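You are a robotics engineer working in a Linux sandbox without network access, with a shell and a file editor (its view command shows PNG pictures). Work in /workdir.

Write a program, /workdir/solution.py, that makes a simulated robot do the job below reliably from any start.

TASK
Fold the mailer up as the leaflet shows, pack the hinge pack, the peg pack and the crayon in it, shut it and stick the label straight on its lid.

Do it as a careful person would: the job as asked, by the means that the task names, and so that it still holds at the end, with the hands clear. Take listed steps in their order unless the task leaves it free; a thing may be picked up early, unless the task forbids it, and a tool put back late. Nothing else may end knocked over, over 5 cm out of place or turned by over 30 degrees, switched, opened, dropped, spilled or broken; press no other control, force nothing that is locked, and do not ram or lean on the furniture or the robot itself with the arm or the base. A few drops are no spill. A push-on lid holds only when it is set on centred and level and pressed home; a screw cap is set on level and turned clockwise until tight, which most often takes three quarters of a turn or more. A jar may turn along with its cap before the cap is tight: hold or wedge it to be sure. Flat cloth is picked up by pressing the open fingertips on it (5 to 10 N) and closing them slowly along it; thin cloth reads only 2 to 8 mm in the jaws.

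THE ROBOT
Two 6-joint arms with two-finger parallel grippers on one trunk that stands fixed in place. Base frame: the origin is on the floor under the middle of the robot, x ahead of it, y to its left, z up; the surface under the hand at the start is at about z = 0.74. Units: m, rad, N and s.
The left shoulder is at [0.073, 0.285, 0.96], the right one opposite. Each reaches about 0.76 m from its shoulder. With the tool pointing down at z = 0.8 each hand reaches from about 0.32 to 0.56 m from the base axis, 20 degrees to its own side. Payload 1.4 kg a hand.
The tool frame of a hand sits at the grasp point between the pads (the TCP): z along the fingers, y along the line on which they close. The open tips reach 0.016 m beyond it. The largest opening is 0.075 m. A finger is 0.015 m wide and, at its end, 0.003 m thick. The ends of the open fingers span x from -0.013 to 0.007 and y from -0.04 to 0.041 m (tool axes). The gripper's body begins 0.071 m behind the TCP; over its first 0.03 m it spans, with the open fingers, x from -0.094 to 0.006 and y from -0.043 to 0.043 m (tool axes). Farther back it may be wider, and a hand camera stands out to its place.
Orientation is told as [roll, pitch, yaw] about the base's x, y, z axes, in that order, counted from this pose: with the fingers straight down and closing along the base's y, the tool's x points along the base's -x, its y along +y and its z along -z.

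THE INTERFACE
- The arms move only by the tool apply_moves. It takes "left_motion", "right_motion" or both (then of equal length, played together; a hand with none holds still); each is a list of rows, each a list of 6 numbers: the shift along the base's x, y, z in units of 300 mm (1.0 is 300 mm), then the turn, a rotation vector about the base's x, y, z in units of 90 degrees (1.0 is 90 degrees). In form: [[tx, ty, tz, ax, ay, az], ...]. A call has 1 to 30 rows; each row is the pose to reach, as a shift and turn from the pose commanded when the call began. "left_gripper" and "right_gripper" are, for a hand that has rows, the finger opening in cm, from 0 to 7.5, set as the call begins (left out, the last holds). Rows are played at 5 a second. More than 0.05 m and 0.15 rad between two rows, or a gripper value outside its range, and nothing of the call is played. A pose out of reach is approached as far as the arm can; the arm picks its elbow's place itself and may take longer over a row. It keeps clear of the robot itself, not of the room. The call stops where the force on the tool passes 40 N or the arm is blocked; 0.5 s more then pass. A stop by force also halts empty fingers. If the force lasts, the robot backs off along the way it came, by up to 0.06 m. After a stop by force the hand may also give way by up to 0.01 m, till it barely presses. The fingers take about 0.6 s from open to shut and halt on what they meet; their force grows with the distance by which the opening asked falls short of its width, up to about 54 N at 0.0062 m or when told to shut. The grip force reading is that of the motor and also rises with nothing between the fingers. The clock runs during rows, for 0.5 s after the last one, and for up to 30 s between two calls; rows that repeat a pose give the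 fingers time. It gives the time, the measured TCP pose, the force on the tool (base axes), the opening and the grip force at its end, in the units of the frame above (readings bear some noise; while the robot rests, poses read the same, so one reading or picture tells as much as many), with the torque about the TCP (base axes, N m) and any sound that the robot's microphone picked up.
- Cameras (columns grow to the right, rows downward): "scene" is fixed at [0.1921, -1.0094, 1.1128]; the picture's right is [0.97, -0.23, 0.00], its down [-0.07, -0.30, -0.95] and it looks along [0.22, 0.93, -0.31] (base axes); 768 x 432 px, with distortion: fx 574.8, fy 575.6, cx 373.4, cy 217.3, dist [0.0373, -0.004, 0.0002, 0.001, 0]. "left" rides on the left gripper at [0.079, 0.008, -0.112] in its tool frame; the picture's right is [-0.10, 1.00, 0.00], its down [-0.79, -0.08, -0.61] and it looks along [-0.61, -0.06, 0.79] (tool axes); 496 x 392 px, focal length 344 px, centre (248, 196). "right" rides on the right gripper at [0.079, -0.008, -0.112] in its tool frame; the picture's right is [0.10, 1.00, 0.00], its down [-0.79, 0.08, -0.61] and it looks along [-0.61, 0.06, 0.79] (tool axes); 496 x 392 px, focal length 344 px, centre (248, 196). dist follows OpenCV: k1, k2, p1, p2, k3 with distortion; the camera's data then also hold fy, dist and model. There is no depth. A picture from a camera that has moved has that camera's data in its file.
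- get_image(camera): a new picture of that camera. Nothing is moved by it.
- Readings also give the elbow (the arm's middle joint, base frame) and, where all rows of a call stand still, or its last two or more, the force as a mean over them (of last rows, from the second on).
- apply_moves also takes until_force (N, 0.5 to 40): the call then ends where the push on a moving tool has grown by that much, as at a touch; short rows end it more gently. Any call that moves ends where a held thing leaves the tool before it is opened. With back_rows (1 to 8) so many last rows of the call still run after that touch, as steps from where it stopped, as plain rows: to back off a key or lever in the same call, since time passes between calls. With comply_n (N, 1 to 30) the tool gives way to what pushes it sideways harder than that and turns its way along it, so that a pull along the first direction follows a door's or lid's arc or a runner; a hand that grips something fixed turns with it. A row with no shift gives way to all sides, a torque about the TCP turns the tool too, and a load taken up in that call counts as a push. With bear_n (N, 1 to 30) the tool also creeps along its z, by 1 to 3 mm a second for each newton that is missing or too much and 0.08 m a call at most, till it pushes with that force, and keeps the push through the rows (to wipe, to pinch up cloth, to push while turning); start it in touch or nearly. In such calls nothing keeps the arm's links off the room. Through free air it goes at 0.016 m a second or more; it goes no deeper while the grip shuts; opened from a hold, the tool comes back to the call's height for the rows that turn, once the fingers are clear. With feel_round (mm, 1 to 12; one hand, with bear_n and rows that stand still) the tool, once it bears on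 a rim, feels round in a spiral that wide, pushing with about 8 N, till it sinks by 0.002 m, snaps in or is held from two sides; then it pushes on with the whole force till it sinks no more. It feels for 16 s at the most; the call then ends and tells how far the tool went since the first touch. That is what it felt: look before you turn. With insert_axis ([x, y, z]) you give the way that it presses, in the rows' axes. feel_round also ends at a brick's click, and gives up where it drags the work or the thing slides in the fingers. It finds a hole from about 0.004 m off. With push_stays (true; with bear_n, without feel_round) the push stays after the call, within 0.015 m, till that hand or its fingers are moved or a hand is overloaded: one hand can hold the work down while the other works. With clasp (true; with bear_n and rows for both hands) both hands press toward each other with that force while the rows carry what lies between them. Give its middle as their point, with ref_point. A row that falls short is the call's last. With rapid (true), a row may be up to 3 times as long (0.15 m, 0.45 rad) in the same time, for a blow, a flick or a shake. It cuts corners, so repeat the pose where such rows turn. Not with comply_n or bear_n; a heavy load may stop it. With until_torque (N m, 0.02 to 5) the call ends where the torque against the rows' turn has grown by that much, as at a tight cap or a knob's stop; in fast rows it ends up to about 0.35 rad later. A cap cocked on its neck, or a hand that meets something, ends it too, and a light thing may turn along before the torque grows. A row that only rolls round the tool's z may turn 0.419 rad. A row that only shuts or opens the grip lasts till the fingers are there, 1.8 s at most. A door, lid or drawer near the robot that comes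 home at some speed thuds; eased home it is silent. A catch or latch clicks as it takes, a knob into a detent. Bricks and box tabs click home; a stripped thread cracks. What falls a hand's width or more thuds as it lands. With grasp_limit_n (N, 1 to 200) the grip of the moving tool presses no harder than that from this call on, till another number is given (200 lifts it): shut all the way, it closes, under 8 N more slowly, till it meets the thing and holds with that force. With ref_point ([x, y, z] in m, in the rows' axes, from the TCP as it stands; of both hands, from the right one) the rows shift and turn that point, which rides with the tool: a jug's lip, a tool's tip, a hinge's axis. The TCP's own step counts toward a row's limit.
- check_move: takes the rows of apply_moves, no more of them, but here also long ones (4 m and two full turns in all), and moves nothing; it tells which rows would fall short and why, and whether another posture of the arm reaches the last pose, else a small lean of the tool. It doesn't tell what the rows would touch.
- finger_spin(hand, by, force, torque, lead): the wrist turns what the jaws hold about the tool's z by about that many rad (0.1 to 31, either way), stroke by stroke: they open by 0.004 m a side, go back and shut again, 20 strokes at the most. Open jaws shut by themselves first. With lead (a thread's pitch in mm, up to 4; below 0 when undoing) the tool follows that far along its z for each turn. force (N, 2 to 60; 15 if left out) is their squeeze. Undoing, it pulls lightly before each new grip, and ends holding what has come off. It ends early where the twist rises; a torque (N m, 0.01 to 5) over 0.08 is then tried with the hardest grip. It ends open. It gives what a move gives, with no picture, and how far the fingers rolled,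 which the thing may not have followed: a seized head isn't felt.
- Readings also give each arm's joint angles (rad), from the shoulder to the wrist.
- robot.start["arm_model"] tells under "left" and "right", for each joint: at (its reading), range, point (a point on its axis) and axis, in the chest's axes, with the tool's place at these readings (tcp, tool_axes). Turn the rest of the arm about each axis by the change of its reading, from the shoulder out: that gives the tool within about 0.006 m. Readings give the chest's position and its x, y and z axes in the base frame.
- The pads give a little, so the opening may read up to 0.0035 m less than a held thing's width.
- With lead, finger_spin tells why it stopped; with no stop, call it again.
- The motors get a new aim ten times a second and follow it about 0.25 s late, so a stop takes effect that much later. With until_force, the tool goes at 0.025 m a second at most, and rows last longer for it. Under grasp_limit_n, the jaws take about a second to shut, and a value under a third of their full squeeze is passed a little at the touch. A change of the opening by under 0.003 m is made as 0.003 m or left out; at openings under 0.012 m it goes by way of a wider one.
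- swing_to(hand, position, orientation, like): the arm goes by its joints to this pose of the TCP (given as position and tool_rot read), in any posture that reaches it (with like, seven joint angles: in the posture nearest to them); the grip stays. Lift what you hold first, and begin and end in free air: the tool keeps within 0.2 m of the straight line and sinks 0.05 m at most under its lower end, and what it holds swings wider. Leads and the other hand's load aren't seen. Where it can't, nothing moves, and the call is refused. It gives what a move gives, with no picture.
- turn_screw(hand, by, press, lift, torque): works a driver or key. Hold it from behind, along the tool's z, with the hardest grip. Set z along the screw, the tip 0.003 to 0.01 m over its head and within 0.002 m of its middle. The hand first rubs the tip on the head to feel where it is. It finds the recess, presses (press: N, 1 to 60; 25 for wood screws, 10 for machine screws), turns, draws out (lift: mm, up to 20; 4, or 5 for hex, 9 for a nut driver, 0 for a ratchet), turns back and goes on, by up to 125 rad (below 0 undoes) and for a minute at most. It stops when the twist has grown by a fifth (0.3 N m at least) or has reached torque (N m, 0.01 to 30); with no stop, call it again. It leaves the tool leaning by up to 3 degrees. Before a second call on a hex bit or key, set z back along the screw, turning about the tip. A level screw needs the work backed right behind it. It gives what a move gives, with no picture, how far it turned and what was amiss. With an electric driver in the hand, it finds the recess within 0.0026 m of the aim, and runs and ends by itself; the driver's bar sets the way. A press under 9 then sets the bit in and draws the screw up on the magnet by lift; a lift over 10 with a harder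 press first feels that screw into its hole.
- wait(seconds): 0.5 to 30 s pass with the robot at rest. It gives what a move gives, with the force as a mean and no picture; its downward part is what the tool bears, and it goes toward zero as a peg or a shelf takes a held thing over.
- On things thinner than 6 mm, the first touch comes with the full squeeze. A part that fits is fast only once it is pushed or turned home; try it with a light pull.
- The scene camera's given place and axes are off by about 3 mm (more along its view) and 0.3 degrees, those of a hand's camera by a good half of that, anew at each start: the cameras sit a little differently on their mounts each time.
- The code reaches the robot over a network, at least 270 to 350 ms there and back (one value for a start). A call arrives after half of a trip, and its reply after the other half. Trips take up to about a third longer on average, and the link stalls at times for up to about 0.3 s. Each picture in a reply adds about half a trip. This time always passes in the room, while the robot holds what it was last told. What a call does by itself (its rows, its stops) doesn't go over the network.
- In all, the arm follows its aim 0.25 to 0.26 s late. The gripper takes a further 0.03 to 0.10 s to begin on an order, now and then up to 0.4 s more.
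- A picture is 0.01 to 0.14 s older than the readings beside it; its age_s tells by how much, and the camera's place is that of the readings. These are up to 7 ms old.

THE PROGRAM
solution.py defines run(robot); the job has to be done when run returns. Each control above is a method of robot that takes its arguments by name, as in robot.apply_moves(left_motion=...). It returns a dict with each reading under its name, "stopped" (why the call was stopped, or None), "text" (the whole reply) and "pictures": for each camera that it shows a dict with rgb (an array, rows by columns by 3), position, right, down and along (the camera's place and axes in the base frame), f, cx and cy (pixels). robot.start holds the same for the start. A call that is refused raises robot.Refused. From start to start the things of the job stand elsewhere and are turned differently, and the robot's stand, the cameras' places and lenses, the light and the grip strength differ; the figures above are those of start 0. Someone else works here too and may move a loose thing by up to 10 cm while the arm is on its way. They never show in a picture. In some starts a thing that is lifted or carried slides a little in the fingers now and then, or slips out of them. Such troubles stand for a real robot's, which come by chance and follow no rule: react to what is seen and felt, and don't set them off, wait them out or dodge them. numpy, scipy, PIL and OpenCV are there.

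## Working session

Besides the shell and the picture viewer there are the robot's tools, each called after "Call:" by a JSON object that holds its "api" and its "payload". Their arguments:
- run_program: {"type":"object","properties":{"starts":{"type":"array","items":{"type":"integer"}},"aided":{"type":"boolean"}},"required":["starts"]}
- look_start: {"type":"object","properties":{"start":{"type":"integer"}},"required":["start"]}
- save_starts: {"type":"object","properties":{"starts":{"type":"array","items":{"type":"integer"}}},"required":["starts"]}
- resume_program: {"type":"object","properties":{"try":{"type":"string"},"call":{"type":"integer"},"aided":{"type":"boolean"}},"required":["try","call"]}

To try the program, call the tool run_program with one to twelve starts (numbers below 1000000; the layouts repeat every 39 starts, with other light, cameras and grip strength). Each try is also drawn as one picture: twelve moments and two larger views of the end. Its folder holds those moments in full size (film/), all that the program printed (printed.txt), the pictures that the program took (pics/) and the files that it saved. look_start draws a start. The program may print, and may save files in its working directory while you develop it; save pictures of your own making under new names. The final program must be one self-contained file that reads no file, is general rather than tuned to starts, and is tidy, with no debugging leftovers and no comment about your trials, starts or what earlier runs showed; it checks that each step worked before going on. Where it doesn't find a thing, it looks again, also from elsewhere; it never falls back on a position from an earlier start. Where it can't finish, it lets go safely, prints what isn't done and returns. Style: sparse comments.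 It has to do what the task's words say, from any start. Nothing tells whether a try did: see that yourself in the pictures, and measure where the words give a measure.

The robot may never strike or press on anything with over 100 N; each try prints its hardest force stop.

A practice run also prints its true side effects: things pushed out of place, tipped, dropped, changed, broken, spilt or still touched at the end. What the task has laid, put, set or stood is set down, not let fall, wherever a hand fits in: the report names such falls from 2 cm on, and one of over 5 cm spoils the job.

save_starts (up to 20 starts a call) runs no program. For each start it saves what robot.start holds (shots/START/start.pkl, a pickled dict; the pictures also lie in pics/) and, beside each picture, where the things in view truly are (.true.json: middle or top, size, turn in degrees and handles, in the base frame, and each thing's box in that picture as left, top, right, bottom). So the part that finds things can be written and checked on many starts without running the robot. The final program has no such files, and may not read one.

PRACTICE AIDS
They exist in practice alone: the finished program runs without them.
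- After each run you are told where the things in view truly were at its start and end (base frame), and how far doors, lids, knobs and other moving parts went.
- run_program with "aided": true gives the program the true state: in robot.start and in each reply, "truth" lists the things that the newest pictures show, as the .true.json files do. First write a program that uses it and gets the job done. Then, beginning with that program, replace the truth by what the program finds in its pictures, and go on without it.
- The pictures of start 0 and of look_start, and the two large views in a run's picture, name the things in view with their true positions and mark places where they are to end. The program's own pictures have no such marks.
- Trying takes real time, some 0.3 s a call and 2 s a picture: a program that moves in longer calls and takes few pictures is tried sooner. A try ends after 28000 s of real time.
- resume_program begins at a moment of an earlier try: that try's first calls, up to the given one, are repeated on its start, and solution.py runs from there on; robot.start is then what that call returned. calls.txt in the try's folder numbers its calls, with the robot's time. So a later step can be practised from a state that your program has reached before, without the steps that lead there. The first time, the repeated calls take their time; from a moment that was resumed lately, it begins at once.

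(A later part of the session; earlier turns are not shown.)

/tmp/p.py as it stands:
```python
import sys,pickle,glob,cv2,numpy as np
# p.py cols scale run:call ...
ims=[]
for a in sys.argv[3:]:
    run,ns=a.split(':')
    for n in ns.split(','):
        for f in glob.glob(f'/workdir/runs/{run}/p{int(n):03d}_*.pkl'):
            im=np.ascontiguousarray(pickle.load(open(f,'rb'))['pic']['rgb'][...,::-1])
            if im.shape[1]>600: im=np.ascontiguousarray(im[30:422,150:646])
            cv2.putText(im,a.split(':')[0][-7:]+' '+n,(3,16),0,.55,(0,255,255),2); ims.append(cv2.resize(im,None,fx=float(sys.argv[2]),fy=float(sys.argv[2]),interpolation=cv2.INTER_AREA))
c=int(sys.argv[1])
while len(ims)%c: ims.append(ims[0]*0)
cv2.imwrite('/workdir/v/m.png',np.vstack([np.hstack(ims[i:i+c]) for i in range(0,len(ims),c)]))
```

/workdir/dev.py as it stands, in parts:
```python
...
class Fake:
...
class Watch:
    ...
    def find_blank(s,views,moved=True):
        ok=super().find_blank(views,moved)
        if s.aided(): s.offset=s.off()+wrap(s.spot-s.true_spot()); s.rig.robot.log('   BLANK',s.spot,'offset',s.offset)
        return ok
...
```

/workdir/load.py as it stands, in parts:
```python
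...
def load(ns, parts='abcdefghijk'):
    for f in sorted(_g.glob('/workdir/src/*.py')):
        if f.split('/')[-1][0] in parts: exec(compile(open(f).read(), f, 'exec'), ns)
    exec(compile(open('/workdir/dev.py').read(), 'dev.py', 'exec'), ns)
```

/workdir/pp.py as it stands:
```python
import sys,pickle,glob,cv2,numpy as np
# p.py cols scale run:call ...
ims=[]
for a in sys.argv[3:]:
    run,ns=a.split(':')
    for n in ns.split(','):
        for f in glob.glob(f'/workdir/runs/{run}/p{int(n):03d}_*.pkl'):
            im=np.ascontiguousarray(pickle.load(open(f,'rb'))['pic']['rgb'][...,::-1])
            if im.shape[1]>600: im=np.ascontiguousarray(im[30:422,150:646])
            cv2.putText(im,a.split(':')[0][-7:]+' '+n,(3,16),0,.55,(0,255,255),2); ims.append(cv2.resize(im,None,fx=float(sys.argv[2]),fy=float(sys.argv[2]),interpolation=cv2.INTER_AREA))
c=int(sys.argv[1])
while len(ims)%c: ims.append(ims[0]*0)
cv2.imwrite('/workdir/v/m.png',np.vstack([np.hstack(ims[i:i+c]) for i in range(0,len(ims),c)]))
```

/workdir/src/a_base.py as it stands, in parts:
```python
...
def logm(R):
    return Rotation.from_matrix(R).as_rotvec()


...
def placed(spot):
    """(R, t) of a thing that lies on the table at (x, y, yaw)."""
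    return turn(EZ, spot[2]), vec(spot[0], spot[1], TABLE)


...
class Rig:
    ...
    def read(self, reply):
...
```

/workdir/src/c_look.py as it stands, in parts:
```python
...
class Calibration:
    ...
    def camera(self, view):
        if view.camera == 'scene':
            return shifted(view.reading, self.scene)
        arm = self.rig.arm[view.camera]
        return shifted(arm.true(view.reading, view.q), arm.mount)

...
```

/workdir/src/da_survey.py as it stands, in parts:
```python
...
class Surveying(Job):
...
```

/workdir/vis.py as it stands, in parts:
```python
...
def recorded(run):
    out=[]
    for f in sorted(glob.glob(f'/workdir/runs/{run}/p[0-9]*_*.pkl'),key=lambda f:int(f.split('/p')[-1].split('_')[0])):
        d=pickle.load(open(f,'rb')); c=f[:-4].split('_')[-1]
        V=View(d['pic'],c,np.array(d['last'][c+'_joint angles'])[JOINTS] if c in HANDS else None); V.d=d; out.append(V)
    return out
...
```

```bash
cd /workdir && cat src/c_look.py src/e_drag.py
```

```text
# A grid on the table, and the turns of the blank that are tried on it.
CELL, YAWS = 5., np.arange(-180, 180, 5.)
GROUND = np.dstack(np.meshgrid(np.arange(0, 950, CELL), np.arange(-700, 700, CELL), TABLE, indexing='ij'))


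def stamp(outlines, yaw=0., reach=70):
    """Outlines drawn in cells of the grid about their origin."""
    image = np.zeros((2 * reach + 1, 2 * reach + 1), np.uint8)
    for outline in outlines:
        corners = np.array(outline) @ turn(EZ, yaw)[:2, :2].T / CELL + reach
        cv2.fillPoly(image, [np.round(corners[:, ::-1] * 16).astype(np.int32)], 1, shift=4)
    return image.astype(np.float32)


def overlap(layer, shape):
    return cv2.filter2D(layer.astype(np.float32), -1, shape, borderType=cv2.BORDER_CONSTANT)


def spot_of(index):
    """(x, y, yaw) of an index into (yaw, x, y)."""
    return np.r_[GROUND[index[1], index[2], :2], YAWS[index[0]]]


def best(scores):
    return np.unravel_index(scores.argmax(), scores.shape)


def blur(image, sigma):
    return cv2.GaussianBlur(image, (0, 0), sigma)


def blur_within(image, mask, sigma):
    """Blurs an image of several channels without letting in what lies outside the mask."""
    return blur(image * mask[..., None], sigma) / (blur(mask, sigma)[..., None] + 1e-4)


class View:
    """A picture and the camera's place."""

    def __init__(self, picture, camera, q=None):
        self.rgb, self.camera, self.q = np.ascontiguousarray(picture['rgb']), camera, q
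        axes = Rotation.from_matrix(np.array([picture[k] for k in ('right', 'down', 'along')]).T).as_matrix()
        self.place, self.axes = self.reading = np.array(picture['position']) * 1e3, axes
        self.f = vec(picture['f'], picture.get('fy', picture['f']))
        self.centre = vec(picture['cx'], picture['cy']) - .5
        if 'dist' in picture:
            K = np.array([[self.f[0], 0, self.centre[0]], [0, self.f[1], self.centre[1]], [0, 0, 1]])
            self.rgb = cv2.undistort(self.rgb, K, np.array(picture['dist']))
        r, g, b = np.log(self.rgb.astype(np.float32) + 4).transpose(2, 0, 1)
        self.light, self.red, self.yellow = (r + g + b) / 3, r - g, g - b
        self.pink = self.red - .3 * self.yellow
        self.brown = self.brown_part()
        self.tensors = {}

    def colours(self, card, sigma=1.):
        """Lightness, red and yellow, counted from those of the card."""
        return [blur(layer, sigma) - zero for layer, zero in zip((self.light, self.red, self.yellow), card)]

    def mask_robot(self, card):
        """Marks as clear what is not dark grey, as the hands are."""
        light, red, yellow = self.colours(card, 1.5)
        dark = (light < -.55) & (red + yellow < -.2) | (light < -1.7)
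        dark = cv2.morphologyEx(dark.astype(np.uint8), cv2.MORPH_OPEN, np.ones((3 if self.camera == 'scene' else 7,) * 2))
        self.clear = cv2.erode(1 - dark, np.ones((7, 7)), borderValue=0).astype(np.float32)

    def brown_part(self):
        """Where the picture shows wood or card."""
        light, red, yellow = (blur(c, 1.) for c in (self.light, self.red, self.yellow))
        brown = (red > .03) & (red < .5) & (yellow > .13) & (yellow < .75) & (light > 3.9)
        brown = cv2.morphologyEx(brown.astype(np.uint8), cv2.MORPH_OPEN, np.ones((5, 5)))
        brown = cv2.morphologyEx(brown, cv2.MORPH_CLOSE, np.ones((7, 7)))
        return cv2.erode(brown, np.ones((5, 5)), borderValue=0).astype(np.float32)

    def pixels(self, points):
        q = (points - self.place) @ self.axes
        return q[..., :2] / np.maximum(q[..., 2:], 1e-3) * self.f + self.centre

    def at_height(self, pixels, z):
        rays = np.concatenate([(pixels - self.centre) / self.f, np.ones_like(pixels[..., :1])], -1) @ self.axes.T
        return self.place + rays * (z - self.place[2]) / np.minimum(rays[..., 2:], -1e-3)

    def sample(self, image, points):
        uv = np.clip(self.pixels(points), -9, 2000).astype(np.float32)
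        return cv2.remap(image, uv, None, cv2.INTER_LINEAR)

    def edges(self, points, tangents, width):
        """How strongly the picture shows an edge along each tangent, and that tangent's length in pixels."""
        if width not in self.tensors:
            layers = blur(np.dstack([self.light, 2 * self.yellow, 4 * self.pink]), .9)
            dy, dx = np.gradient(layers, axis=(0, 1))
            self.tensors[width] = blur(np.dstack([(dx * dx).sum(2), (dx * dy).sum(2), (dy * dy).sum(2)]), width)
        way = self.pixels(points + tangents) - self.pixels(points)
        length = np.linalg.norm(way, axis=-1) + 1e-6
        u, v = np.moveaxis(way, -1, 0) / length
        xx, xy, yy = np.moveaxis(self.sample(self.tensors[width], points), -1, 0)
        across = np.maximum(xx * v * v - 2 * xy * u * v + yy * u * u, 0)
        return np.log1p(np.maximum(np.sqrt(across) - np.sqrt(np.maximum(xx + yy - across, 0)), 0) / .012), length


class Blank:
    """The looks of the flat blank on a grid in its own frame, to find it in pictures."""
    CELL, CORNER = 1.5, vec(-255, -145)

    def __init__(self):
        x, y = np.meshgrid(np.arange(340), np.arange(298))
        self.grid = np.dstack([x * self.CELL + self.CORNER[0], y * self.CELL + self.CORNER[1], x * 0 + CARD])
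        self.card = self.drawn(OUTLINES)
        self.card *= 1 - self.drawn([[(9.5 * cos(a), 9.5 * sin(a) - BASE_Y - WALL) for a in range(0, 360, 20)]])
        self.creases = self.drawn(self.crease(*panel) for panel in PANELS.values() if panel[0]) * self.card
        self.slots = self.drawn(SLOTS)
        self.shapes = [stamp(OUTLINES, yaw) for yaw in YAWS]

    @staticmethod
    def crease(parent, point, axis, outline):
        along = (np.array(outline) - point) @ axis[:2]
        return [point + a * axis[:2] + b * axis[1::-1] for a, b in
                ((along.min(), -3), (along.max(), -3), (along.max(), 3), (along.min(), 3))]

    def drawn(self, outlines):
        rows, columns = self.grid.shape[:2]
        fine = np.zeros((rows * 6, columns * 6), np.uint8)
        for outline in outlines:
            cv2.fillPoly(fine, [np.round((np.array(outline) - self.CORNER) / self.CELL * 6 + 2.5).astype(np.int32)], 255)
        return cv2.resize(fine, (columns, rows), interpolation=cv2.INTER_AREA).astype(np.float32) / 255

    def match(self, view):
        """How well the view agrees with the blank at each (yaw, x, y) of the table's grid."""
        seen = view.sample(np.dstack([blur(view.pink, 1), view.brown]), GROUND + CARD * EZ)
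        mask = (seen[..., 1] > .99).astype(np.float32)
        detail = np.clip(blur_within(seen, mask, 1.2) - blur_within(seen, mask, 5), -.02, .02)[..., 0] * mask
        scores = []
        for shape in self.shapes:
            shape = blur(shape, 1.2) - blur(shape, 5)
            scores.append(overlap(detail, shape) / np.sqrt(overlap(mask, shape ** 2) + 30))
        return np.array(scores)

    def align(self, view, R, t, sway=(15, 4), scales=(10, 6, 3.5, 2, 1.3)):
        """Moves the view's camera till it sees the blank at (R, t). Returns the fit (0 to 1) and the information
        matrix of the camera's shift and turn."""
        layers = np.dstack([view.pink * 25, view.light * 6, view.brown])
        points, prior = self.grid @ R.T + t, np.diag(np.repeat(1 / vec(sway[0], np.radians(sway[1])) ** 2, 3))
        rays = self.grid - R.T @ (view.place - t)

        def sunk(layer, depth):
            cells = (self.grid[..., :2] - rays[..., :2] * depth / rays[..., 2:] - self.CORNER) / self.CELL
            return cv2.remap(layer, cells.astype(np.float32), None, cv2.INTER_LINEAR)

        solid = self.card - self.slots
        looks = np.dstack([self.card, sunk(self.creases, .8), self.slots, np.maximum(sunk(solid, CARD) - solid, 0)])
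        moved, fit, information = np.zeros(6), 0., prior
        for scale in np.repeat(scales, 3):
            seen = view.sample(layers, points)
            mask = (seen[..., 2] > .99).astype(np.float32)
            both = np.dstack([seen[..., :2], looks])
            both = blur_within(both, mask, scale / self.CELL) - blur_within(both, mask, (3 * scale + 4) / self.CELL)
            stride = int(max(1, scale / 2))
            rows, columns = np.nonzero(((mask > 0) & (blur(self.card, 10) > .03))[::stride, ::stride])
            at = rows * stride, columns * stride
            if len(rows) * stride ** 2 < 4000:
                return 0., prior
            gains = np.linalg.lstsq(both[at][:, 2:], both[at][:, :2], rcond=None)[0]
            model = both[..., 2:] @ gains
            miss = model[at] - both[at][:, :2]
            dy, dx = (g[at] / self.CELL for g in np.gradient(model, axis=(0, 1)))
            ray = points[at] - view.place
            slope = dx[..., None] * R[:, 0] + dy[..., None] * R[:, 1]
            slope = slope - R[:, 2] * (slope @ ray[..., None]) / (ray @ R[:, 2])[:, None, None]
            J = -np.concatenate([slope, np.cross(ray[:, None], slope)], -1)
            spread = 1.5 * np.median(abs(miss), 0) + 1e-6
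            weight = 1 / (spread ** 2 + (miss / 3) ** 2) * (stride * self.CELL / (6 * scale)) ** 2
            J, miss, weight = J.reshape(-1, 6), miss.ravel(), weight.ravel()
            information = J.T @ (J * weight[:, None])
            step = np.linalg.solve(information + prior, J.T @ (weight * miss) - prior @ moved)
            view.place, view.axes, moved = view.place + step[:3], expm(step[3:]) @ view.axes, moved + step
            fit = np.corrcoef(model[at].sum(1) - 2 * model[at][:, 1], both[at][:, 0] - both[at][:, 1])[0, 1]
        return fit, information


class Calibration:
    """Fits the arms' errors, the cameras' mounts and the blank's places to all sights of the flat blank."""
    ARM_MEAN = np.radians([[0] * 6, (0, .07, .05, .4, .5, 0), [0] * 6, [0] * 6])
    ARM_SPREAD = np.array([np.radians((1.5, 1.5, 1.5, 3, 3, 3)), np.radians((0, .04, .04, .3, .4, 0)),
                           (1, 1, 1, .002, .002, .002), (2, 2, 2.5, .004, .004, .004)])
    SCENE_SPREAD = vec(10, 4, 8, .006, .006, .006)
    NOISE = np.diag(vec(.7, .7, .7, .003, .003, .003) ** 2)

    def __init__(self, rig):
        self.rig, self.sights, self.blanks = rig, [], []
        self.errors = np.zeros(54)
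        self.adopt(self.errors)

    def adopt(self, errors):
        for arm, part in zip(self.rig.arm.values(), errors[:48].reshape(2, 4, 6)):
            arm.offset, arm.sag, arm.stand, arm.mount = self.ARM_MEAN + self.ARM_SPREAD * part
        self.scene = self.SCENE_SPREAD * errors[48:54]

    def camera(self, view):
        if view.camera == 'scene':
            return shifted(view.reading, self.scene)
        arm = self.rig.arm[view.camera]
        return shifted(arm.true(view.reading, view.q), arm.mount)

    def fit(self, spot, sights, moved):
        """Takes in views that were each aligned with the blank at some spot, and returns the blank's true spot."""
        self.blanks += [spot] * bool(moved)
        for view, own, information in sights:
            R, t = placed(own)
            M = np.kron(np.eye(2), R)
            weight = np.linalg.inv(M.T @ np.linalg.inv(information + 1e-9 * np.eye(6)) @ M + self.NOISE)
            self.sights.append((view, len(self.blanks) - 1, R.T @ (view.place - t), R.T @ view.axes,
                                np.linalg.cholesky((weight + weight.T) / 2).T))
        first = np.ravel(self.blanks)

        def misses(x):
            self.adopt(x)
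            blanks, rows = [placed(b) for b in (first + x[54:] * 30).reshape(-1, 3)], [x]
            for view, index, place, axes, weight in self.sights:
                (R, t), (p, A) = blanks[index], self.camera(view)
                miss = weight @ np.r_[R.T @ (p - t) - place, logm(R.T @ A @ axes.T)]
                rows.append(miss / (1 + miss @ miss / 25) ** .25)
            return np.concatenate(rows)

        x = least_squares(misses, np.r_[self.errors, first * 0], max_nfev=6).x
        self.errors, self.blanks = x[:54], list((first + x[54:] * 30).reshape(-1, 3))
        self.adopt(x)
        self.rig.read(self.rig.reply)
        for arm in self.rig.arm.values():
            arm.aim = arm.true(arm.sent, arm.q)
        return self.blanks[-1]


# Room that the hands need round the mailer while they fold its back, and while they fold the rest.
BACK_ROOM = [rectangle(-215, 215, -60, 125)]
FRONT_ROOM = [rectangle(-280, 280, -70, 40), rectangle(-150, 150, -130, 110)]
# Fingertips slide the card best on its small panels.
TOUCHES = [(190, -22), (190, 0), (190, 22), (127, -25), (127, 0), (127, 25), (117, -80), (60, -83), (117, 80), (105, 170), (45, 240)]
RAISED = [[(x, min(y, 200)) for x, y in outline] for outline in OUTLINES]


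def outside(value, low, high):
    return np.maximum(np.maximum(low - value, value - high), 0)


class Dragging(Carrying):
    def route(self, flat):
        """The cheapest way, as a list of spots, to slide the mailer to where it can be folded."""
        fixed = np.minimum(ndimage.distance_transform_edt(~self.taken) * CELL, distance(GROUND, *self.blocks['feeder']))
        loose = np.min([distance(GROUND, *self.blocks[name]) for name in SIZES], 0) < 12
        tall = np.exp(-np.maximum(distance(GROUND, *self.blocks['feeder']), 0) / 6)
        window = np.s_[44:116:2, 76:206:2]
        x, y = GROUND[window][..., 0], GROUND[window][..., 1]

        def met(layer, outlines, yaws):
            return np.array([overlap(layer, stamp(outlines, yaw))[window] for yaw in yaws]).clip(0)

        toll = met(60 * np.exp(-np.maximum(fixed, 0) / 4.5), OUTLINES if flat else RAISED, YAWS)
        toll += met(loose * .01, OUTLINES if flat else RAISED, YAWS) + outside(self.inland[window], 65, 999) ** 2 / 20
        toll[:, [0, -1]] = toll[:, :, [0, -1]] = 1e5
        square = YAWS.tolist().index(-90)
        front = (outside(x, 385, 395) / 3) ** 2 + (outside(y, -20, 40) / 14) ** 2 + met(8 * tall + loose * .02, FRONT_ROOM, [-90])[0]
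        back = (outside(x, 300, 395) / 3) ** 2 + (outside(y, -60, 60) / 10) ** 2 + met(8 * tall + loose * .02, BACK_ROOM, [-90])[0]
        goal = np.full(toll.shape, 1e6)
        goal[square] = 10 * toll[square] + 3 * (back + np.minimum(front, 10 + np.sqrt(front).clip(0, 25)) if flat else front)
        steps = np.array(np.meshgrid(*[(-1, 0, 1)] * 3, indexing='ij'))
        lengths = np.linalg.norm(steps, axis=0) / 2
        cost = goal
        for _ in range(90):
            cost = np.minimum(cost, toll + ndimage.grey_erosion(cost, structure=-lengths, mode='wrap'))
        at = np.round([(wrap(self.spot[2]) + 180) / 5, (self.spot[0] - x[0, 0]) / 10, (self.spot[1] - y[0, 0]) / 10]).astype(int)
        at = np.r_[at[0] % len(YAWS), np.clip(at[1:], 1, np.array(x.shape) - 2)]
        route = [self.spot]
        while len(route) == 1 or cost[tuple(at)] < goal[tuple(at)] and len(route) < 150:
            if cost[tuple(at)] < goal[tuple(at)]:
                around = (at[:, None] + steps.reshape(3, -1)) % np.array(cost.shape)[:, None]
                at = around[:, (cost[tuple(around)] + lengths.ravel()).argmin()]
            route.append(vec(x[tuple(at[1:])], y[tuple(at[1:])], route[-1][2] + wrap(YAWS[at[0]] - route[-1][2])))
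        return np.array(route)

    @staticmethod
    def covered(spots, outlines):
        """The cells of the grid that the outlines cover at these spots."""
        cells = np.zeros(GROUND.shape[:2], np.uint8)
        for R, t in map(placed, spots):
            for outline in outlines:
                corners = (np.array(outline) @ R[:2, :2].T + t[:2] - GROUND[0, 0, :2]) / CELL
                cv2.fillPoly(cells, [np.round(corners[:, ::-1]).astype(np.int32)], 1)
        return cells > 0

    def make_way(self, route, flat):
        """Puts aside the items that lie on the route or in the room for the hands. True if there were any."""
        ends = [route[-1], vec(385, route[-1][1], -90)]
        needed = self.covered(route, OUTLINES if flat else RAISED) | self.covered(ends, FRONT_ROOM + BACK_ROOM * flat)
        in_the_way = [name for name in SIZES if distance(GROUND[needed], *self.blocks[name]).min() < 10]
        for name in in_the_way:
            self.put_aside(name, needed | self.covered([vec(385, 0, -90)], BACK_ROOM))
        return bool(in_the_way)

    def stroke(self, route, flat):
        """The tracks of the two fingertips along as much of the route as they can follow."""
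        points = np.array([(s * x, y, 0.) for x, y in TOUCHES if flat or y < 20 for s in (-1, 1)])
        merit = np.linalg.norm(points[:, None] - points, axis=2).clip(0, 330) / 8
        for end in range(len(route), 1, -1):
            tracks = np.array([points @ R.T + t for R, t in map(placed, route[:end])])
            inland = ndimage.map_coordinates(self.inland, (tracks - GROUND[0, 0])[..., :2].transpose(2, 0, 1) / CELL, order=0)
            spare = []
            for arm in self.rig.arm.values():
                reach = np.linalg.norm((tracks - arm.points[0])[..., :2], axis=2)
                spare.append(np.min([reach - 220, 530 - reach, tracks[..., 0] - 270, inland - 20,
                                     distance(tracks, *self.blocks['feeder']) - 85], (0, 1)))
            apart = (tracks[:, :, None, 1] - tracks[:, None, :, 1]).min(0) - 110
            spare = np.minimum(np.minimum(spare[0][:, None], spare[1]), apart / 2)
            if end == 2 or spare.max() > 0 and abs(route[end - 1, 2] - route[0, 2]) < 65:
                pair = best(np.where(spare > 0, merit + spare.clip(0, 30) / 2, spare))
                return dict(zip(HAND, tracks[:, pair].transpose(1, 0, 2))), route[end - 1]

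    def drag(self, route, flat):
        """Slides the card with a fingertip of each hand on it."""
        route = np.vstack([route[:1], (route[:-2] + route[1:-1] + route[2:]) / 3, route[-1:]])
        tracks, end = self.stroke(route, flat)
        self.rig.robot.log('   stroke', route[0], end, 'goal', route[-1], [t[[0, -1], :2].ravel() for t in tracks.values()])
        stances, self.spot = {}, vec(0, 0, -90)
        for side, track in tracks.items():
            track = (track - self.t) @ self.R * vec(side, 1, 1)
            pitch = self.easiest(side, (0, -.2, -.4, -.6, -.9) if flat else (-.3, -.15, -.5, 0), lambda c: [
                self.stance(side, (.25, c, 1))(*p + z * EZ, -5 * EZ) for p in track[[0, len(track) // 2, -1]] for z in (0, 100)])
            stances[self.stance(side, (.25, pitch, 1))] = track
        self.spot = end

        def both(path, tag, **options):
            self.go(tag, **{S.hand: path(S, track) for S, track in stances.items()}, **options)

        both(lambda S, track: [self.rise(S.hand, 110), S(*track[0] + 110 * EZ)], 'over', grip={'left': 0, 'right': 0})
        both(lambda S, track: [S(*track[0] + 14 * EZ), S(*track[0] + 5 * EZ), S(*track[0] + CARD * EZ, -9 * EZ)], 'press', step=20)
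        start = {S: S.where() for S in stances}

        def sliding(S, track):
            ways = np.gradient(track, axis=0)
            return [S(*p + CARD * EZ, 4.5 * way / max(np.linalg.norm(way), 3) - 9 * EZ) for p, way in zip(track, ways)]

        both(sliding, 'drag', step=12, rest=1)
        lag = {S: (track[-1] - track[0] - S.where() + start[S]) * vec(1, 1, 0) for S, track in stances.items()}
        if max(map(np.linalg.norm, lag.values())) > 4:
            both(lambda S, track: [(S.arm.aim[0] + S.axes @ lag[S].clip(-20, 20), S.arm.aim[1])], 'drag', step=10, rest=1)
        both(lambda S, track: self.lift_off(S, 60), 'off', step=20)

    @staticmethod
    def lift_off(S, rise=80):
        x, y, z = S.where()
        return [S(x, y, z + 3), S(x, y, z + rise)]

    def bring(self, flat, look):
        """Slides the mailer, stroke by stroke, to where the next folds can be made."""
        for attempt in range(12):
            route = self.route(flat)
            if self.make_way(route, flat):
                look()
                continue
            miss = abs(route[-1] - route[0]) / vec(9, 14, 3)
            if miss.max() < 1 + attempt / 8:
                return
            self.drag(route, flat)
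            look()
        raise Trouble('the mailer could not be slid into reach')

    def look_at_blank(self, poses=SURVEY[-1:], moved=True):
        for extra in ([], SURVEY[3:6]):
            views = self.glance(*poses, *extra) + [self.view('scene')]
            if self.find_blank(views, moved):
                for name in SIZES:
                    self.sight(name, views)
                return
        raise Trouble('the mailer was lost from sight')
```

```bash
cd /workdir && ./sm 056 500; cat runs/056_start4/log.txt | cut -c1-170 | head -70
```

```text
## 056_start12: strokes 2 stops 0 reach 0
[survey 26];beL 86/88 ;beR 90/90 ;[B 98];F 75/77 ;TypeError: can't multiply sequence by non-int of type 'numpy.bool';

## 056_start18: strokes 5 stops 0 reach 0
[survey 26];beL 85/85 ;beR 90/89 ;[B 154];F 70/69 ;TypeError: can't multiply sequence by non-int of type 'numpy.bool';

## 056_start25: strokes 1 stops 1 reach 0
[survey 26];beL 89/89 ;beR 90/91 ;[B 89];F 69/67 ;TypeError: can't multiply sequence by non-int of type 'numpy.bool';

## 056_start26: strokes 4 stops 7 reach 0
[survey 30]; LOOK err [-0.6 -4. -0.4] moved [-1.6 -5. 0.6] score 1.23 !!!; LOOK err [-1.2 -4.9 -0.1] moved [-0.6 -1. 0.3] score 1.27 !!!;beL 85/85 ; LOOK err [-1.2 -4.9 -0.4] moved [ 0. -4. -0.3] score 1.20 !!!; LOOK err [-1.2 -5.6 -0.4] moved [ 0. -0.6 0. ] score 1.26 !!!;beR -2/0 ; LOOK err [-1. -5. -0.4] moved [-1. -1.6 0.3] score 1.30 !!!;beR 7/4 ; LOOK err [-1. -3.6 0.4] moved [ 0. -0.6 -0.3] score 1.24 !!!; LOOK err [-1. -4.3 0.4] moved [ 0. -0.6 0. ] score 1.35 !!!;beR 84/86 ;[B 209]; LOO

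## 056_start31: strokes 3 stops 2 reach 0
[survey 26];beL 87/89 ;beR 87/88 ;B 31/32 ;[B 162];F 70/73 ;TypeError: can't multiply sequence by non-int of type 'numpy.bool';

## 056_start4: strokes 0 stops 0 reach 0
[survey 34];TROUBLE the hinge pack could not be taken up;

## 056_start8: strokes 4 stops 0 reach 0
[survey 26];beL 85/86 ;beR 90/90 ;B 30/32 ;[B 182];F 74/75 ;TypeError: can't multiply sequence by non-int of type 'numpy.bool';

1 img scene M458,-137,-71 
2 glance t5 L(-198,279,250) d(2,-1,-0) F(0,0,-0) g0 R(199,280,250) d(-1,-0,-0) F(-1,1,1) g0  M458,-137,-71 
3 img left M458,-137,-71 
4 img right M458,-137,-71 
5 glance t8 L(-201,279,239) d(-1,-1,-1) F(-0,-1,-1) g0 R(200,279,240) d(-0,-1,0) F(0,-0,-0) g0  M458,-137,-71 
6 img left M458,-137,-71 
7 img right M458,-137,-71 
8 glance t12 L(-320,269,230) d(-0,-1,0) F(-0,2,1) g0 R(320,270,230) d(0,-0,0) F(-1,0,0) g0  M458,-137,-71 
9 img left M458,-137,-71 
10 img right M458,-137,-71 
11 glance t16 L(-240,270,201) d(-0,0,1) F(0,1,0) g0 R(241,270,200) d(1,0,-0) F(0,2,1) g0  M458,-137,-71 
12 img left M458,-137,-71 
13 img right M458,-137,-71 
14 glance t20 L(-300,242,190) d(-0,2,0) F(1,-0,0) g0 R(300,241,191) d(0,1,1) F(0,0,-0) g0  M458,-137,-71 
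15 img left M458,-137,-71 
16 img right M458,-137,-71 
17 glance t23 L(-340,269,259) d(-0,-1,-1) F(-0,-1,-0) g0 R(340,269,259) d(-0,-1,-1) F(-1,1,-0) g0  M458,-137,-71 
18 img left M458,-137,-71 
19 img right M458,-137,-71 
20 glance t27 L(-203,348,201) d(-3,-2,1) F(-0,-1,1) g0 R(202,347,200) d(2,-3,-0) F(0,-1,-1) g0  M458,-137,-71 
21 img left M458,-137,-71 
22 img right M458,-137,-71 
23 glance t32 L(-151,310,210) d(-1,-0,-0) F(-0,1,-0) g0 R(150,310,210) d(0,-0,-0) F(-0,-1,0) g0  M458,-137,-71 
24 img left M458,-137,-71 
25 img right M458,-137,-71 
26 img scene M458,-137,-71 
   sights srrlrlrlrlrlrrs of 18
   BLANK [ 457.8 -136.1  -71.3] offset [-0.2  0.9 -0.3]
   SIGHT hinge pack [-2.1 18.7 -1. ] [75. 45. 20.]
   SIGHT peg pack [12.4  4.8 -1. ] [55. 35. 18.]
27 glance t67 L(-432,82,220) d(0,-3,0) F(-1,0,-0) g0 R(135,-109,220) d(-2,-1,0) F(-1,-1,-0) g0  M458,-137,-71 
28 img left M458,-137,-71 
29 img right M458,-137,-71 
30 img scene M458,-137,-71 
31 glance t71 L(-483,31,240) d(-0,2,0) F(-1,0,-0) g0 R(142,-182,240) d(-0,1,-0) F(0,0,0) g0  M458,-137,-71 
32 img left M458,-137,-71 
33 img right M458,-137,-71 
34 img scene M458,-137,-71 
== survey at call 34, real 226s
   grasp hinge pack 10 -1 [383.7 236.6 130. ] 0
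   choice (0, 90) 10
35 over t80 L(-382,48,92) d(0,0,2) F(1,1,1) g75  M458,-137,-71 
36 img left M458,-137,-71 
   SIGHT hinge pack [ 18.8 -15.2  -1. ] [75. 45. 20.]
   grasp hinge pack 10 -1 [404.5 202.6 130. ] 0
   choice (0, 90) 10
37 over t83 L(-343,57,93) d(0,1,3) F(-0,-1,0) g75  M458,-137,-71 
38 img left M458,-137,-71 
39 glance t87 L(-492,-30,229) d(1,1,-1) F(-0,0,-0) g0 R(114,-234,230) d(1,2,0) F(-1,1,0) g0  M458,-137,-71 
40 img left M458,-137,-71 
41 img right M458,-137,-71 
42 img scene M458,-137,-71 
   grasp hinge pack 10 -1 [391.  218.3 129. ] 0
   choice (0, 90) 10
43 over t93 L(-363,49,93) d(-0,0,3) F(-0,-0,0) g75  M458,-137,-71 
44 img left M458,-137,-71 
   SIGHT hinge pack [ 18.7 -14.7  -1. ] [75. 45. 20.]
   grasp hinge pack 10 -1 [404.5 203.1 130. ] 0
   choice (0, 90) 10
45 over t96 L(-344,57,93) d(-0,1,3) F(-0,-0,0) g75  M458,-137,-71 
46 img left M458,-137,-71 
   SIGHT hinge pack [ 17.2 -14.6  -1. ] [75. 45. 20.]
47 near t98 L(-339,58,44) d(-0,1,2) F(-0,-0,-0) g71  M458,-137,-71 
48 img left M458,-137,-71 
49 down t100 L(-339,57,16) d(-0,1,12) F(0,-2,8) g70  M458,-137,-71 
50 open t102 L(-339,57,87) d(-1,0,-3) F(-0,-0,-1) g71  M458,-137,-71 
   grasp hinge pack 10 -1 [403.  203.3 130. ] 0
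   choice (0, 90) 10
51 over t105 L(-344,56,93) d(1,1,3) F(1,-1,1) g75  M458,-137,-71 
52 img left M458,-137,-71 
```

```bash
cd /workdir && cat vis.py load.py; ls v | head -50; ls; python pp.py 4 .5 056_start4:3,6,9,12,15,18,21,24,36,38,44,46
```

```text
import sys,json; sys.path.insert(0,'/workdir')
from load import load; load(globals())
def shot(s):
    S=pickle.load(open(f'/workdir/shots/{s}/start.pkl','rb')); T={}
    for g in glob.glob(f'/workdir/shots/{s}/pics/*.true.json'):
        t=json.load(open(g)); t=t['things'] if isinstance(t,dict) else t
        for x in t: T[x['name']]=x
    return S,T
def boxof(T): m=T['mailer']; return turn(EZ,m['yaw']),vec(m['centre'][0]*1e3,m['centre'][1]*1e3,740)
def mosaic(ims,out,cols,scale=1):
    ims=[cv2.resize(np.clip(i if i.ndim==3 else np.dstack([i]*3),0,255).astype(np.uint8),None,fx=scale,fy=scale,interpolation=cv2.INTER_AREA) for i in ims]
    H=max(i.shape[0] for i in ims); W=max(i.shape[1] for i in ims)
    sheet([cv2.copyMakeBorder(i,0,H-i.shape[0],0,W-i.shape[1],0) for i in ims],out,cols)
def recorded(run):
    out=[]
    for f in sorted(glob.glob(f'/workdir/runs/{run}/p[0-9]*_*.pkl'),key=lambda f:int(f.split('/p')[-1].split('_')[0])):
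        d=pickle.load(open(f,'rb')); c=f[:-4].split('_')[-1]
        V=View(d['pic'],c,np.array(d['last'][c+'_joint angles'])[JOINTS] if c in HANDS else None); V.d=d; out.append(V)
    return out
def cards(Vs,spot):
    R,t=placed(spot); P=np.array([(x,y,3) for x in np.arange(-80,81,8) for y in np.arange(-100,200,8)],float)[None]@R.T+t; out={}
    for c in('scene',)+HANDS:
        X=np.vstack([V.sample(np.dstack([V.light,V.red,V.yellow,V.brown]),P)[0] for V in Vs if V.camera==c]); out[c]=np.median(X[X[:,3]>.99,:3],0)
    return out
def overlay(W,V,spot,angles,zoom=1):
    R,t=placed(spot); P,_=W.visible(angles,R.T@(V.place-t)); im=V.rgb[...,::-1].copy(); im[V.clear<.5]//=2; uv=V.pixels(P@R.T+t)
    if V.camera=='scene':
        c=np.clip(V.pixels(t+30*EZ)-(124,110),0,(768-248,432-196)).astype(int); im=cv2.resize(im[c[1]:c[1]+196,c[0]:c[0]+248],None,fx=2,fy=2,interpolation=cv2.INTER_CUBIC); uv=(uv-c+.5)*2-.5
    for u in uv:
        if abs(u).max()<900: cv2.circle(im,tuple(np.round(u*8).astype(int)),6,(255,255,0),-1,16,3)
    return im
def true_angles(T): return {tname(n):x['now'] for n,x in T.items() if n.startswith('mailer') and 'now' in x}
import glob as _g
def load(ns, parts='abcdefghijk'):
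    for f in sorted(_g.glob('/workdir/src/*.py')):
        if f.split('/')[-1][0] in parts: exec(compile(open(f).read(), f, 'exec'), ns)
    exec(compile(open('/workdir/dev.py').read(), 'dev.py', 'exec'), ns)
a.png
b.png
c.py
cal_049_start25.pkl
cal_049_start7.pkl
d.png
errors_25.pkl
errors_7.pkl
exp_back.py
exp_full.py
exp_main.py
g0.png
g1.png
g2.png
g3.png
m.png
src_052
survey_11.pkl
survey_12.pkl
survey_22.pkl
survey_29.pkl
survey_33.pkl
survey_6.pkl
survey_8.pkl
survey_9.pkl
__pycache__
crop.py
dev.py
devlib.py
dr
dry.py
exp.py
fitk.py
kin.py
lag.py
lg
load.py
mont.py
pics
pp.py
rect.py
res.txt
runs
search.py
shots
show.py
sm
solution.py
src
start0
v
vis.py
```

View /workdir/v/m.png

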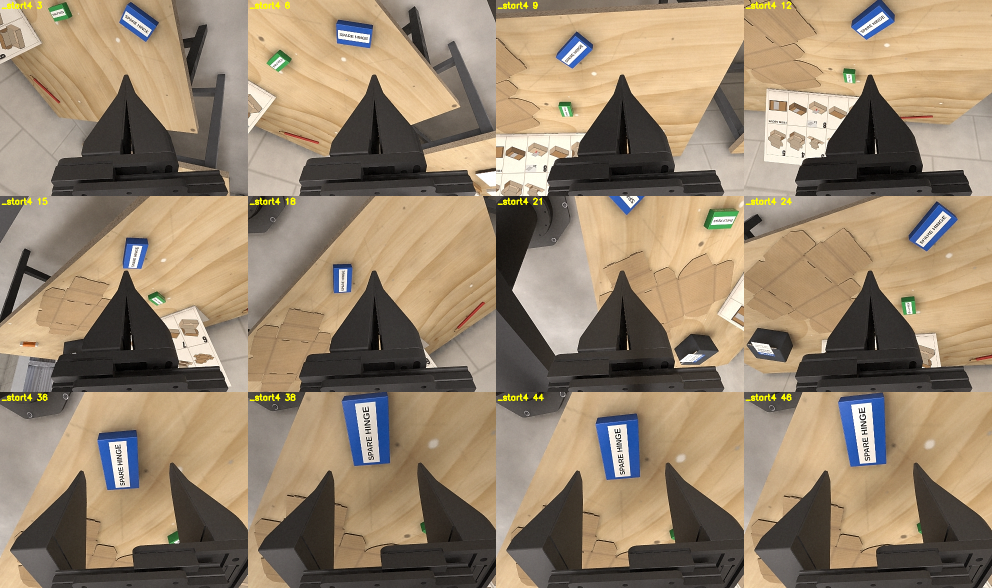

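```bash
cd /workdir && cat src/ca_things.py src/cb_track.py && cat > /tmp/cal.py <<'EOF'
exec(open('/workdir/vis.py').read())
import sys
run=sys.argv[1]; s=int(run.split('start')[1])
Vs=recorded(run); ck=pickle.load(open(f'/workdir/runs/{run}/ck_survey.pkl','rb'))
class F(Fake):
    def __init__(z): Fake.__init__(z,s%39); z.start=dict(z.start,**ck['start'])
j=Surveying(F()); 
views=[V for V in Vs if V.d['n']<=26]
for V in views: V.place,V.axes=j.calibration.camera(V)
orig=j.blank.align
def al(view,*a,**k):
    p0,A0=view.place.copy(),view.axes.copy(); r=orig(view,*a,**k); I=r[1]
    sd=np.sqrt(np.diag(np.linalg.inv(I+1e-9*np.eye(6))))*np.r_[1,1,1,57,57,57]
    print(view.d['n'],view.camera,f'fit {r[0]:.2f}','moved',view.place-p0,np.degrees(logm(view.axes@A0.T)),'sd',sd)
    return r
j.blank.align=al
j.find_blank(views); print(j.spot, views[0].d['T']['mailer']['centre'])
c=j.calibration
for view,index,place,axes,weight in c.sights:
    R,t=placed(c.blanks[index]); p,A=c.camera(view); m=np.r_[R.T@(p-t)-place,logm(R.T@A@axes.T)]
    print(view.d['n'],view.camera,m*np.r_[1,1,1,57,57,57],f'{np.linalg.norm(weight@m):.1f}')
print(c.errors[:48].reshape(2,4,6))
EOF
python /tmp/cal.py 056_start4
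```

```text
SIZES = {'hinge pack': vec(75, 45, 20), 'peg pack': vec(55, 35, 18), 'crayon': vec(80, 19, 19)}
SLEEVE = vec(51, 18, 19)
LABEL, FEEDER = vec(90, 60, 0), vec(120, 120, 75)
CORNERS = np.array([(x, y, z) for x in (-.5, .5) for y in (-.5, .5) for z in (0, 1)])


def along(outline, spacing):
    """Evenly spread points on a closed outline, and the step to each one's successor."""
    points, steps = [], []
    for a, b in zip(np.array(outline, float), np.roll(outline, -1, 0)):
        n = max(1, round(np.linalg.norm(b - a) / spacing))
        points += [a + (b - a) * (k + .5) / n for k in range(n)]
        steps += [(b - a) / n] * n
    return np.array(points), np.array(steps)


def blobs(mask, least=60):
    labels, count = ndimage.label(mask)
    for k in np.nonzero(np.bincount(labels.ravel())[1:] >= least)[0]:
        yield np.argwhere(labels == k + 1)[:, ::-1].astype(float)


def fit_block(view, blob, size, floor, ends=True):
    """The (x, y, yaw) at which a block's silhouette fits the blob best, and by how many mm it misses."""
    ways = np.column_stack([cos(np.arange(0, 360, 15)), sin(np.arange(0, 360, 15))])
    reach, yaws = (blob @ ways.T).max(0) + .5, np.arange(0, 180, 1.)
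    blocks = np.array([CORNERS * size @ turn(EZ, yaw).T for yaw in yaws])
    middle, height = blob.mean(0), TABLE + floor + size[2] / 2
    if not ends:
        x, y, _ = view.place - view.at_height(middle, height)
        blocks[np.outer(y * cos(yaws) - x * sin(yaws), CORNERS[:, 1]) < size[1] / 4, 2] = size[2]
    for _ in range(3):
        centre = view.at_height(middle, height)
        miss = reach - (view.pixels(centre + blocks - EZ * size[2] / 2) @ ways.T).max(1)
        shift = 2 * miss @ ways / len(ways)
        miss = miss - shift @ ways.T
        miss = np.sqrt(((miss - np.clip(miss.mean(1, keepdims=True), -1.2, 1.2)) ** 2).mean(1))
        middle = middle + shift[miss.argmin()]
    scale = (centre - view.place) @ view.axes[:, 2] / view.f[0]
    return np.r_[view.at_height(middle, height)[:2], yaws[miss.argmin()]], miss.min() * scale


def find_item(view, card, name, floor=0.):
    """Sightings of an item, as (miss, spot, size as it lies)."""
    light, red, yellow = view.colours(card, .8)
    masks = {'hinge pack': [(yellow < limit) & (red < -.15) for limit in (-.45, -.6)],
             'peg pack': [(red < -.42) & (yellow > -.3)],
             'crayon': [(red > .17) & (yellow > limit) for limit in (-.05, .25)]}[name]
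    found = []
    for mask in masks:
        for blob in blobs(cv2.morphologyEx(mask.astype(np.uint8), cv2.MORPH_CLOSE, np.ones((3, 3)))):
            if blob.min() < 2 or (blob.max(0) > np.array(light.shape[::-1]) - 3).any():
                continue
            for doubt, order in enumerate(([0, 1, 2], [0, 2, 1], [1, 2, 0])[:1 if name == 'crayon' else 3]):
                spot, miss = fit_block(view, blob, (SLEEVE if name == 'crayon' else SIZES[name])[order], floor, name != 'crayon')
                found.append((miss + .5 * doubt, spot, SIZES[name][order]))
    return found


def find_label(view, card, height):
    """Sightings of the label, as (miss, spot); the yaw points to the blue band."""
    light, red, yellow = view.colours(card, .7)
    blue = (yellow < -.62) & (red < -.3) & (light > -.9)
    found = []
    for least in (-.25, .05):
        white = (yellow < -.17) & (light > least)
        mask = cv2.morphologyEx((white | blue).astype(np.uint8), cv2.MORPH_CLOSE, np.ones((3, 3)))
        for blob in blobs(cv2.morphologyEx(ndimage.binary_fill_holes(mask).astype(np.uint8), cv2.MORPH_OPEN, np.ones((7, 7))), 500):
            band = blob[blue[tuple(blob.astype(int).T[::-1])]]
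            if .04 < len(band) / len(blob) < .3:
                spot, miss = fit_block(view, blob, LABEL, height)
                way = view.at_height(band.mean(0), TABLE + height)[:2] - spot[:2]
                spot[2] += 180 * (way @ (cos(spot[2]), sin(spot[2])) < 0)
                found.append((miss, spot))
    return found


class Wireframe:
    """The edges of the mailer's panels, to find its place and fold angles in pictures."""
    CORNER = vec(-230, -120)

    def __init__(self):
        self.names = list(PANELS)
        self.owner = np.zeros((400, 460), np.uint8)
        for k, (_, _, _, outline) in enumerate(PANELS.values()):
            cv2.fillPoly(self.owner, [np.round((np.array(outline) - self.CORNER) * 8).astype(np.int32)], k + 1, shift=3)
        rows = []
        for k, (_, _, _, outline) in enumerate(PANELS.values()):
            for point, step in zip(*along(outline, 5)):
                across = 2 * unit(step[::-1] * (1, -1))
                # On a crease, two panels meet and the later one is that which folds.
                pair = self.panel_at(point + np.array([across, -across]))
                rows += [(k, pair.max() if pair.min() >= 0 else -1, *point, z, *step, 0) for z in (0, CARD)]
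        for slot in SLOTS:
            rows += [(0, -1, *point, CARD, *step, 0) for point, step in zip(*along(slot, 5))]
        rows = np.array(rows)
        (self.panel, self.crease), self.points, self.steps = rows[:, :2].T.astype(int), rows[:, 2:5], rows[:, 5:]

    def panel_at(self, points):
        x, y = np.moveaxis(np.round(np.clip(points[..., :2] - self.CORNER, 0, (459, 399))).astype(int), -1, 0)
        return self.owner[y, x].astype(int) - 1

    def visible(self, angles, eye):
        """The edge points that an eye sees, and their steps, in the box frame."""
        Rs, ts = map(np.array, zip(*fold(angles).values()))
        keep = np.array([abs(angles.get(name, 0)) > 25 for name in self.names] + [True])[self.crease]
        panel = self.panel[keep]
        points = np.einsum('nij,nj->ni', Rs[panel], self.points[keep]) + ts[panel]
        steps = np.einsum('nij,nj->ni', Rs[panel], self.steps[keep])
        near, far = np.einsum('ki,kij->kj', eye - ts, Rs)[:, None], (points - ts[:, None]) @ Rs
        share = (CARD / 2 - near[..., 2:]) / (far - near + 1e-9)[..., 2:]
        hit = self.panel_at(near + (far - near) * share) == np.arange(len(Rs))[:, None]
        seen = ~(hit & (share[..., 0] > 0) & (share[..., 0] < 1)).any(0)
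        return points[seen], steps[seen]

    def scores(self, views, spots, angles, width, mean=False):
        """How well the views agree with the mailer at each of these spots, which lie near each other."""
        R, t = placed(np.mean(spots, 0))
        Rs, ts = map(np.array, zip(*map(placed, spots)))
        total, weights = 0, 1e-3
        for view in views:
            points, steps = self.visible(angles, R.T @ (view.place - t))
            points, steps = points @ Rs.transpose(0, 2, 1) + ts[:, None], steps @ Rs.transpose(0, 2, 1)
            strength, length = view.edges(points, steps, width)
            weight = np.minimum(length, 6) * view.sample(view.clear, points) / 6
            total, weights = total + ((strength - .55) * weight).sum(1), weights + weight.sum(1)
        return total / weights if mean else total

    def place(self, views, spot, angles, sway):
        """The best (x, y, yaw) within `sway` mm of `spot`."""
        found = spot
        while True:
            reach = np.arange(-3, 4) * sway / 3 if sway < 30 else np.arange(-sway, sway + 1, 10)
            spots = found + np.array(np.meshgrid(reach, reach, np.arange(-3, 4) * min(sway, 45) / 7.5)).reshape(3, -1).T
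            found = spots[self.scores(views, spots, angles, 4. if sway > 12 else 2. if sway > 4 else .7).argmax()]
            sway = min(.4 * sway, 11)
            if sway < .9:
                return found

    def angle(self, views, spot, angles, name, low, high):
        """The best fold angle of one panel between two bounds."""
        def score(a, width):
            return self.scores(views, [spot], {**angles, name: a}, width)[0]

        rough = max(np.arange(low, high + .1, 3), key=lambda a: score(a, 2.))
        return max(rough + np.arange(-3, 3.1, .75), key=lambda a: score(a, .7))
1 scene fit 0.83 moved [-14.2  -7.6  -1.5] [ 0.2 -0.1  1. ] sd [0.4 0.2 0.4 0.  0.  0. ]
3 left fit 0.00 moved [0. 0. 0.] [0. 0. 0.] sd [15. 15. 15.  4.  4.  4.]
4 right fit 0.68 moved [-0.7 -8.  12.2] [1.9 0.6 0.1] sd [0.4 0.8 0.9 0.1 0.1 0.1]
6 left fit 0.00 moved [0. 0. 0.] [0. 0. 0.] sd [15. 15. 15.  4.  4.  4.]
7 right fit 0.74 moved [-1.  -8.3  8.4] [ 1.7  0.2 -0.2] sd [0.3 0.8 0.6 0.1 0.1 0. ]
9 left fit 0.85 moved [-71.7 -18.7 -12.9] [ 0.5 -5.8  4.2] sd [0.5 0.7 1.  0.1 0.1 0. ]
10 right fit 0.75 moved [ -9.6 -22.2   1.3] [ 1.5 -0.8  0. ] sd [0.2 0.4 0.4 0.  0.  0. ]
12 left fit 0.67 moved [-67.4  -3.7  35.3] [-0.3 -1.1  5.5] sd [0.7 0.8 1.2 0.1 0.1 0.1]
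13 right fit 0.79 moved [ -5.8 -13.4   2.4] [ 1.6 -0.2  0.2] sd [0.2 0.3 0.2 0.  0.  0. ]
15 left fit 0.43 moved [-40.5 -10.4  17.4] [ 1.5 -1.8  3.2] sd [0.8 0.5 1.  0.1 0.1 0.1]
16 right fit 0.76 moved [ -9.  -13.2   0.3] [ 1.5 -0.5  0.2] sd [0.2 0.4 0.3 0.  0.  0. ]
18 left fit 0.38 moved [-34.4 -13.1  17.7] [0.6 0.5 6.1] sd [1.7 0.9 2.2 0.1 0.1 0.1]
19 right fit 0.78 moved [ -7.8 -19.4  -4.3] [ 2.  -1.1 -0.1] sd [0.6 0.7 0.7 0.1 0.1 0.1]
21 left fit 0.46 moved [-45.8   4.7  21.7] [ 1.5 -5.3 -0.1] sd [0.8 0.4 0.8 0.1 0.1 0.1]
22 right fit 0.76 moved [ 25.6 -36.7   1.9] [ 1.2 -0.1  4.7] sd [0.7 0.6 0.5 0.1 0.1 0.1]
24 left fit 0.09 moved [ 20.7  -0.7 -44.6] [-2.1 -1.5 -2.4] sd [3.  2.5 4.6 0.5 0.5 0.2]
25 right fit 0.76 moved [-2.8 -9.2  4.3] [ 1.4 -0.   0. ] sd [0.3 0.5 0.3 0.1 0.  0. ]
26 scene fit 0.83 moved [-14.1  -7.4  -2. ] [ 0.2 -0.1  1. ] sd [0.4 0.2 0.4 0.  0.  0. ]
   sights srrlrlrlrlrlrrs of 18
[ 457.8 -136.1  -71.3] [0.458, -0.137, 0.741]
1 scene [-0.1  0.  -0.3 -0.  -0.   0. ] 0.5
4 right [ 1.1 -1.9 -5.1  0.5 -0.1  0.3] 5.0
7 right [ 0.1 -0.4 -2.   0.2 -0.   0.1] 2.2
9 left [ 0.1 16.7 25.2 -2.4  2.2 -1. ] 33.4
10 right [ 0.2 -0.4  0.8 -0.1 -0.1 -0.1] 1.5
12 left [  9.9 -19.1 -21.3   1.7  -0.8   2.9] 23.2
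13 right [-0.1  0.2  0.6  0.   0.1  0.1] 1.3
15 left [-0.1 -2.5 -1.   0.2 -0.1 -0. ] 2.8
16 right [-0.4 -0.6  0.1  0.1 -0.  -0.2] 1.4
18 left [-10.6 -44.7  -4.5   4.4  -0.7   1.9] 27.3
19 right [-0.3  1.6  4.1 -0.5 -0.3  0. ] 4.6
21 left [-0.8 19.7  0.1 -2.2 -0.5 -1.7] 20.0
22 right [ 1.4  0.4 -0.8  0.1  0.5  0.3] 3.0
25 right [-1.2  0.6  0.2 -0.1  0.1 -0.2] 2.1
26 scene [ 0.1 -0.   0.2 -0.  -0.   0. ] 0.4
[[[ 1.6 -1.1 -1.5  0.3  0.8  1.3]
  [ 0.  -0.9 -0.3 -0.   0.2 -0. ]
  [-0.4  0.4  0.4  0.  -0.4 -0.1]
  [ 1.7  3.1  2.3  1.2 -0.6 -1.1]]

 [[-0.4 -0.4 -0.1  0.1 -0.5  0.3]
  [-0.  -0.4 -0.1  0.   0.5  0. ]
  [ 0.4 -0.2  0.1  0.5 -0.4 -0. ]
  [ 0.2  0.2 -0.   0.5 -0.7 -0.6]]]
```

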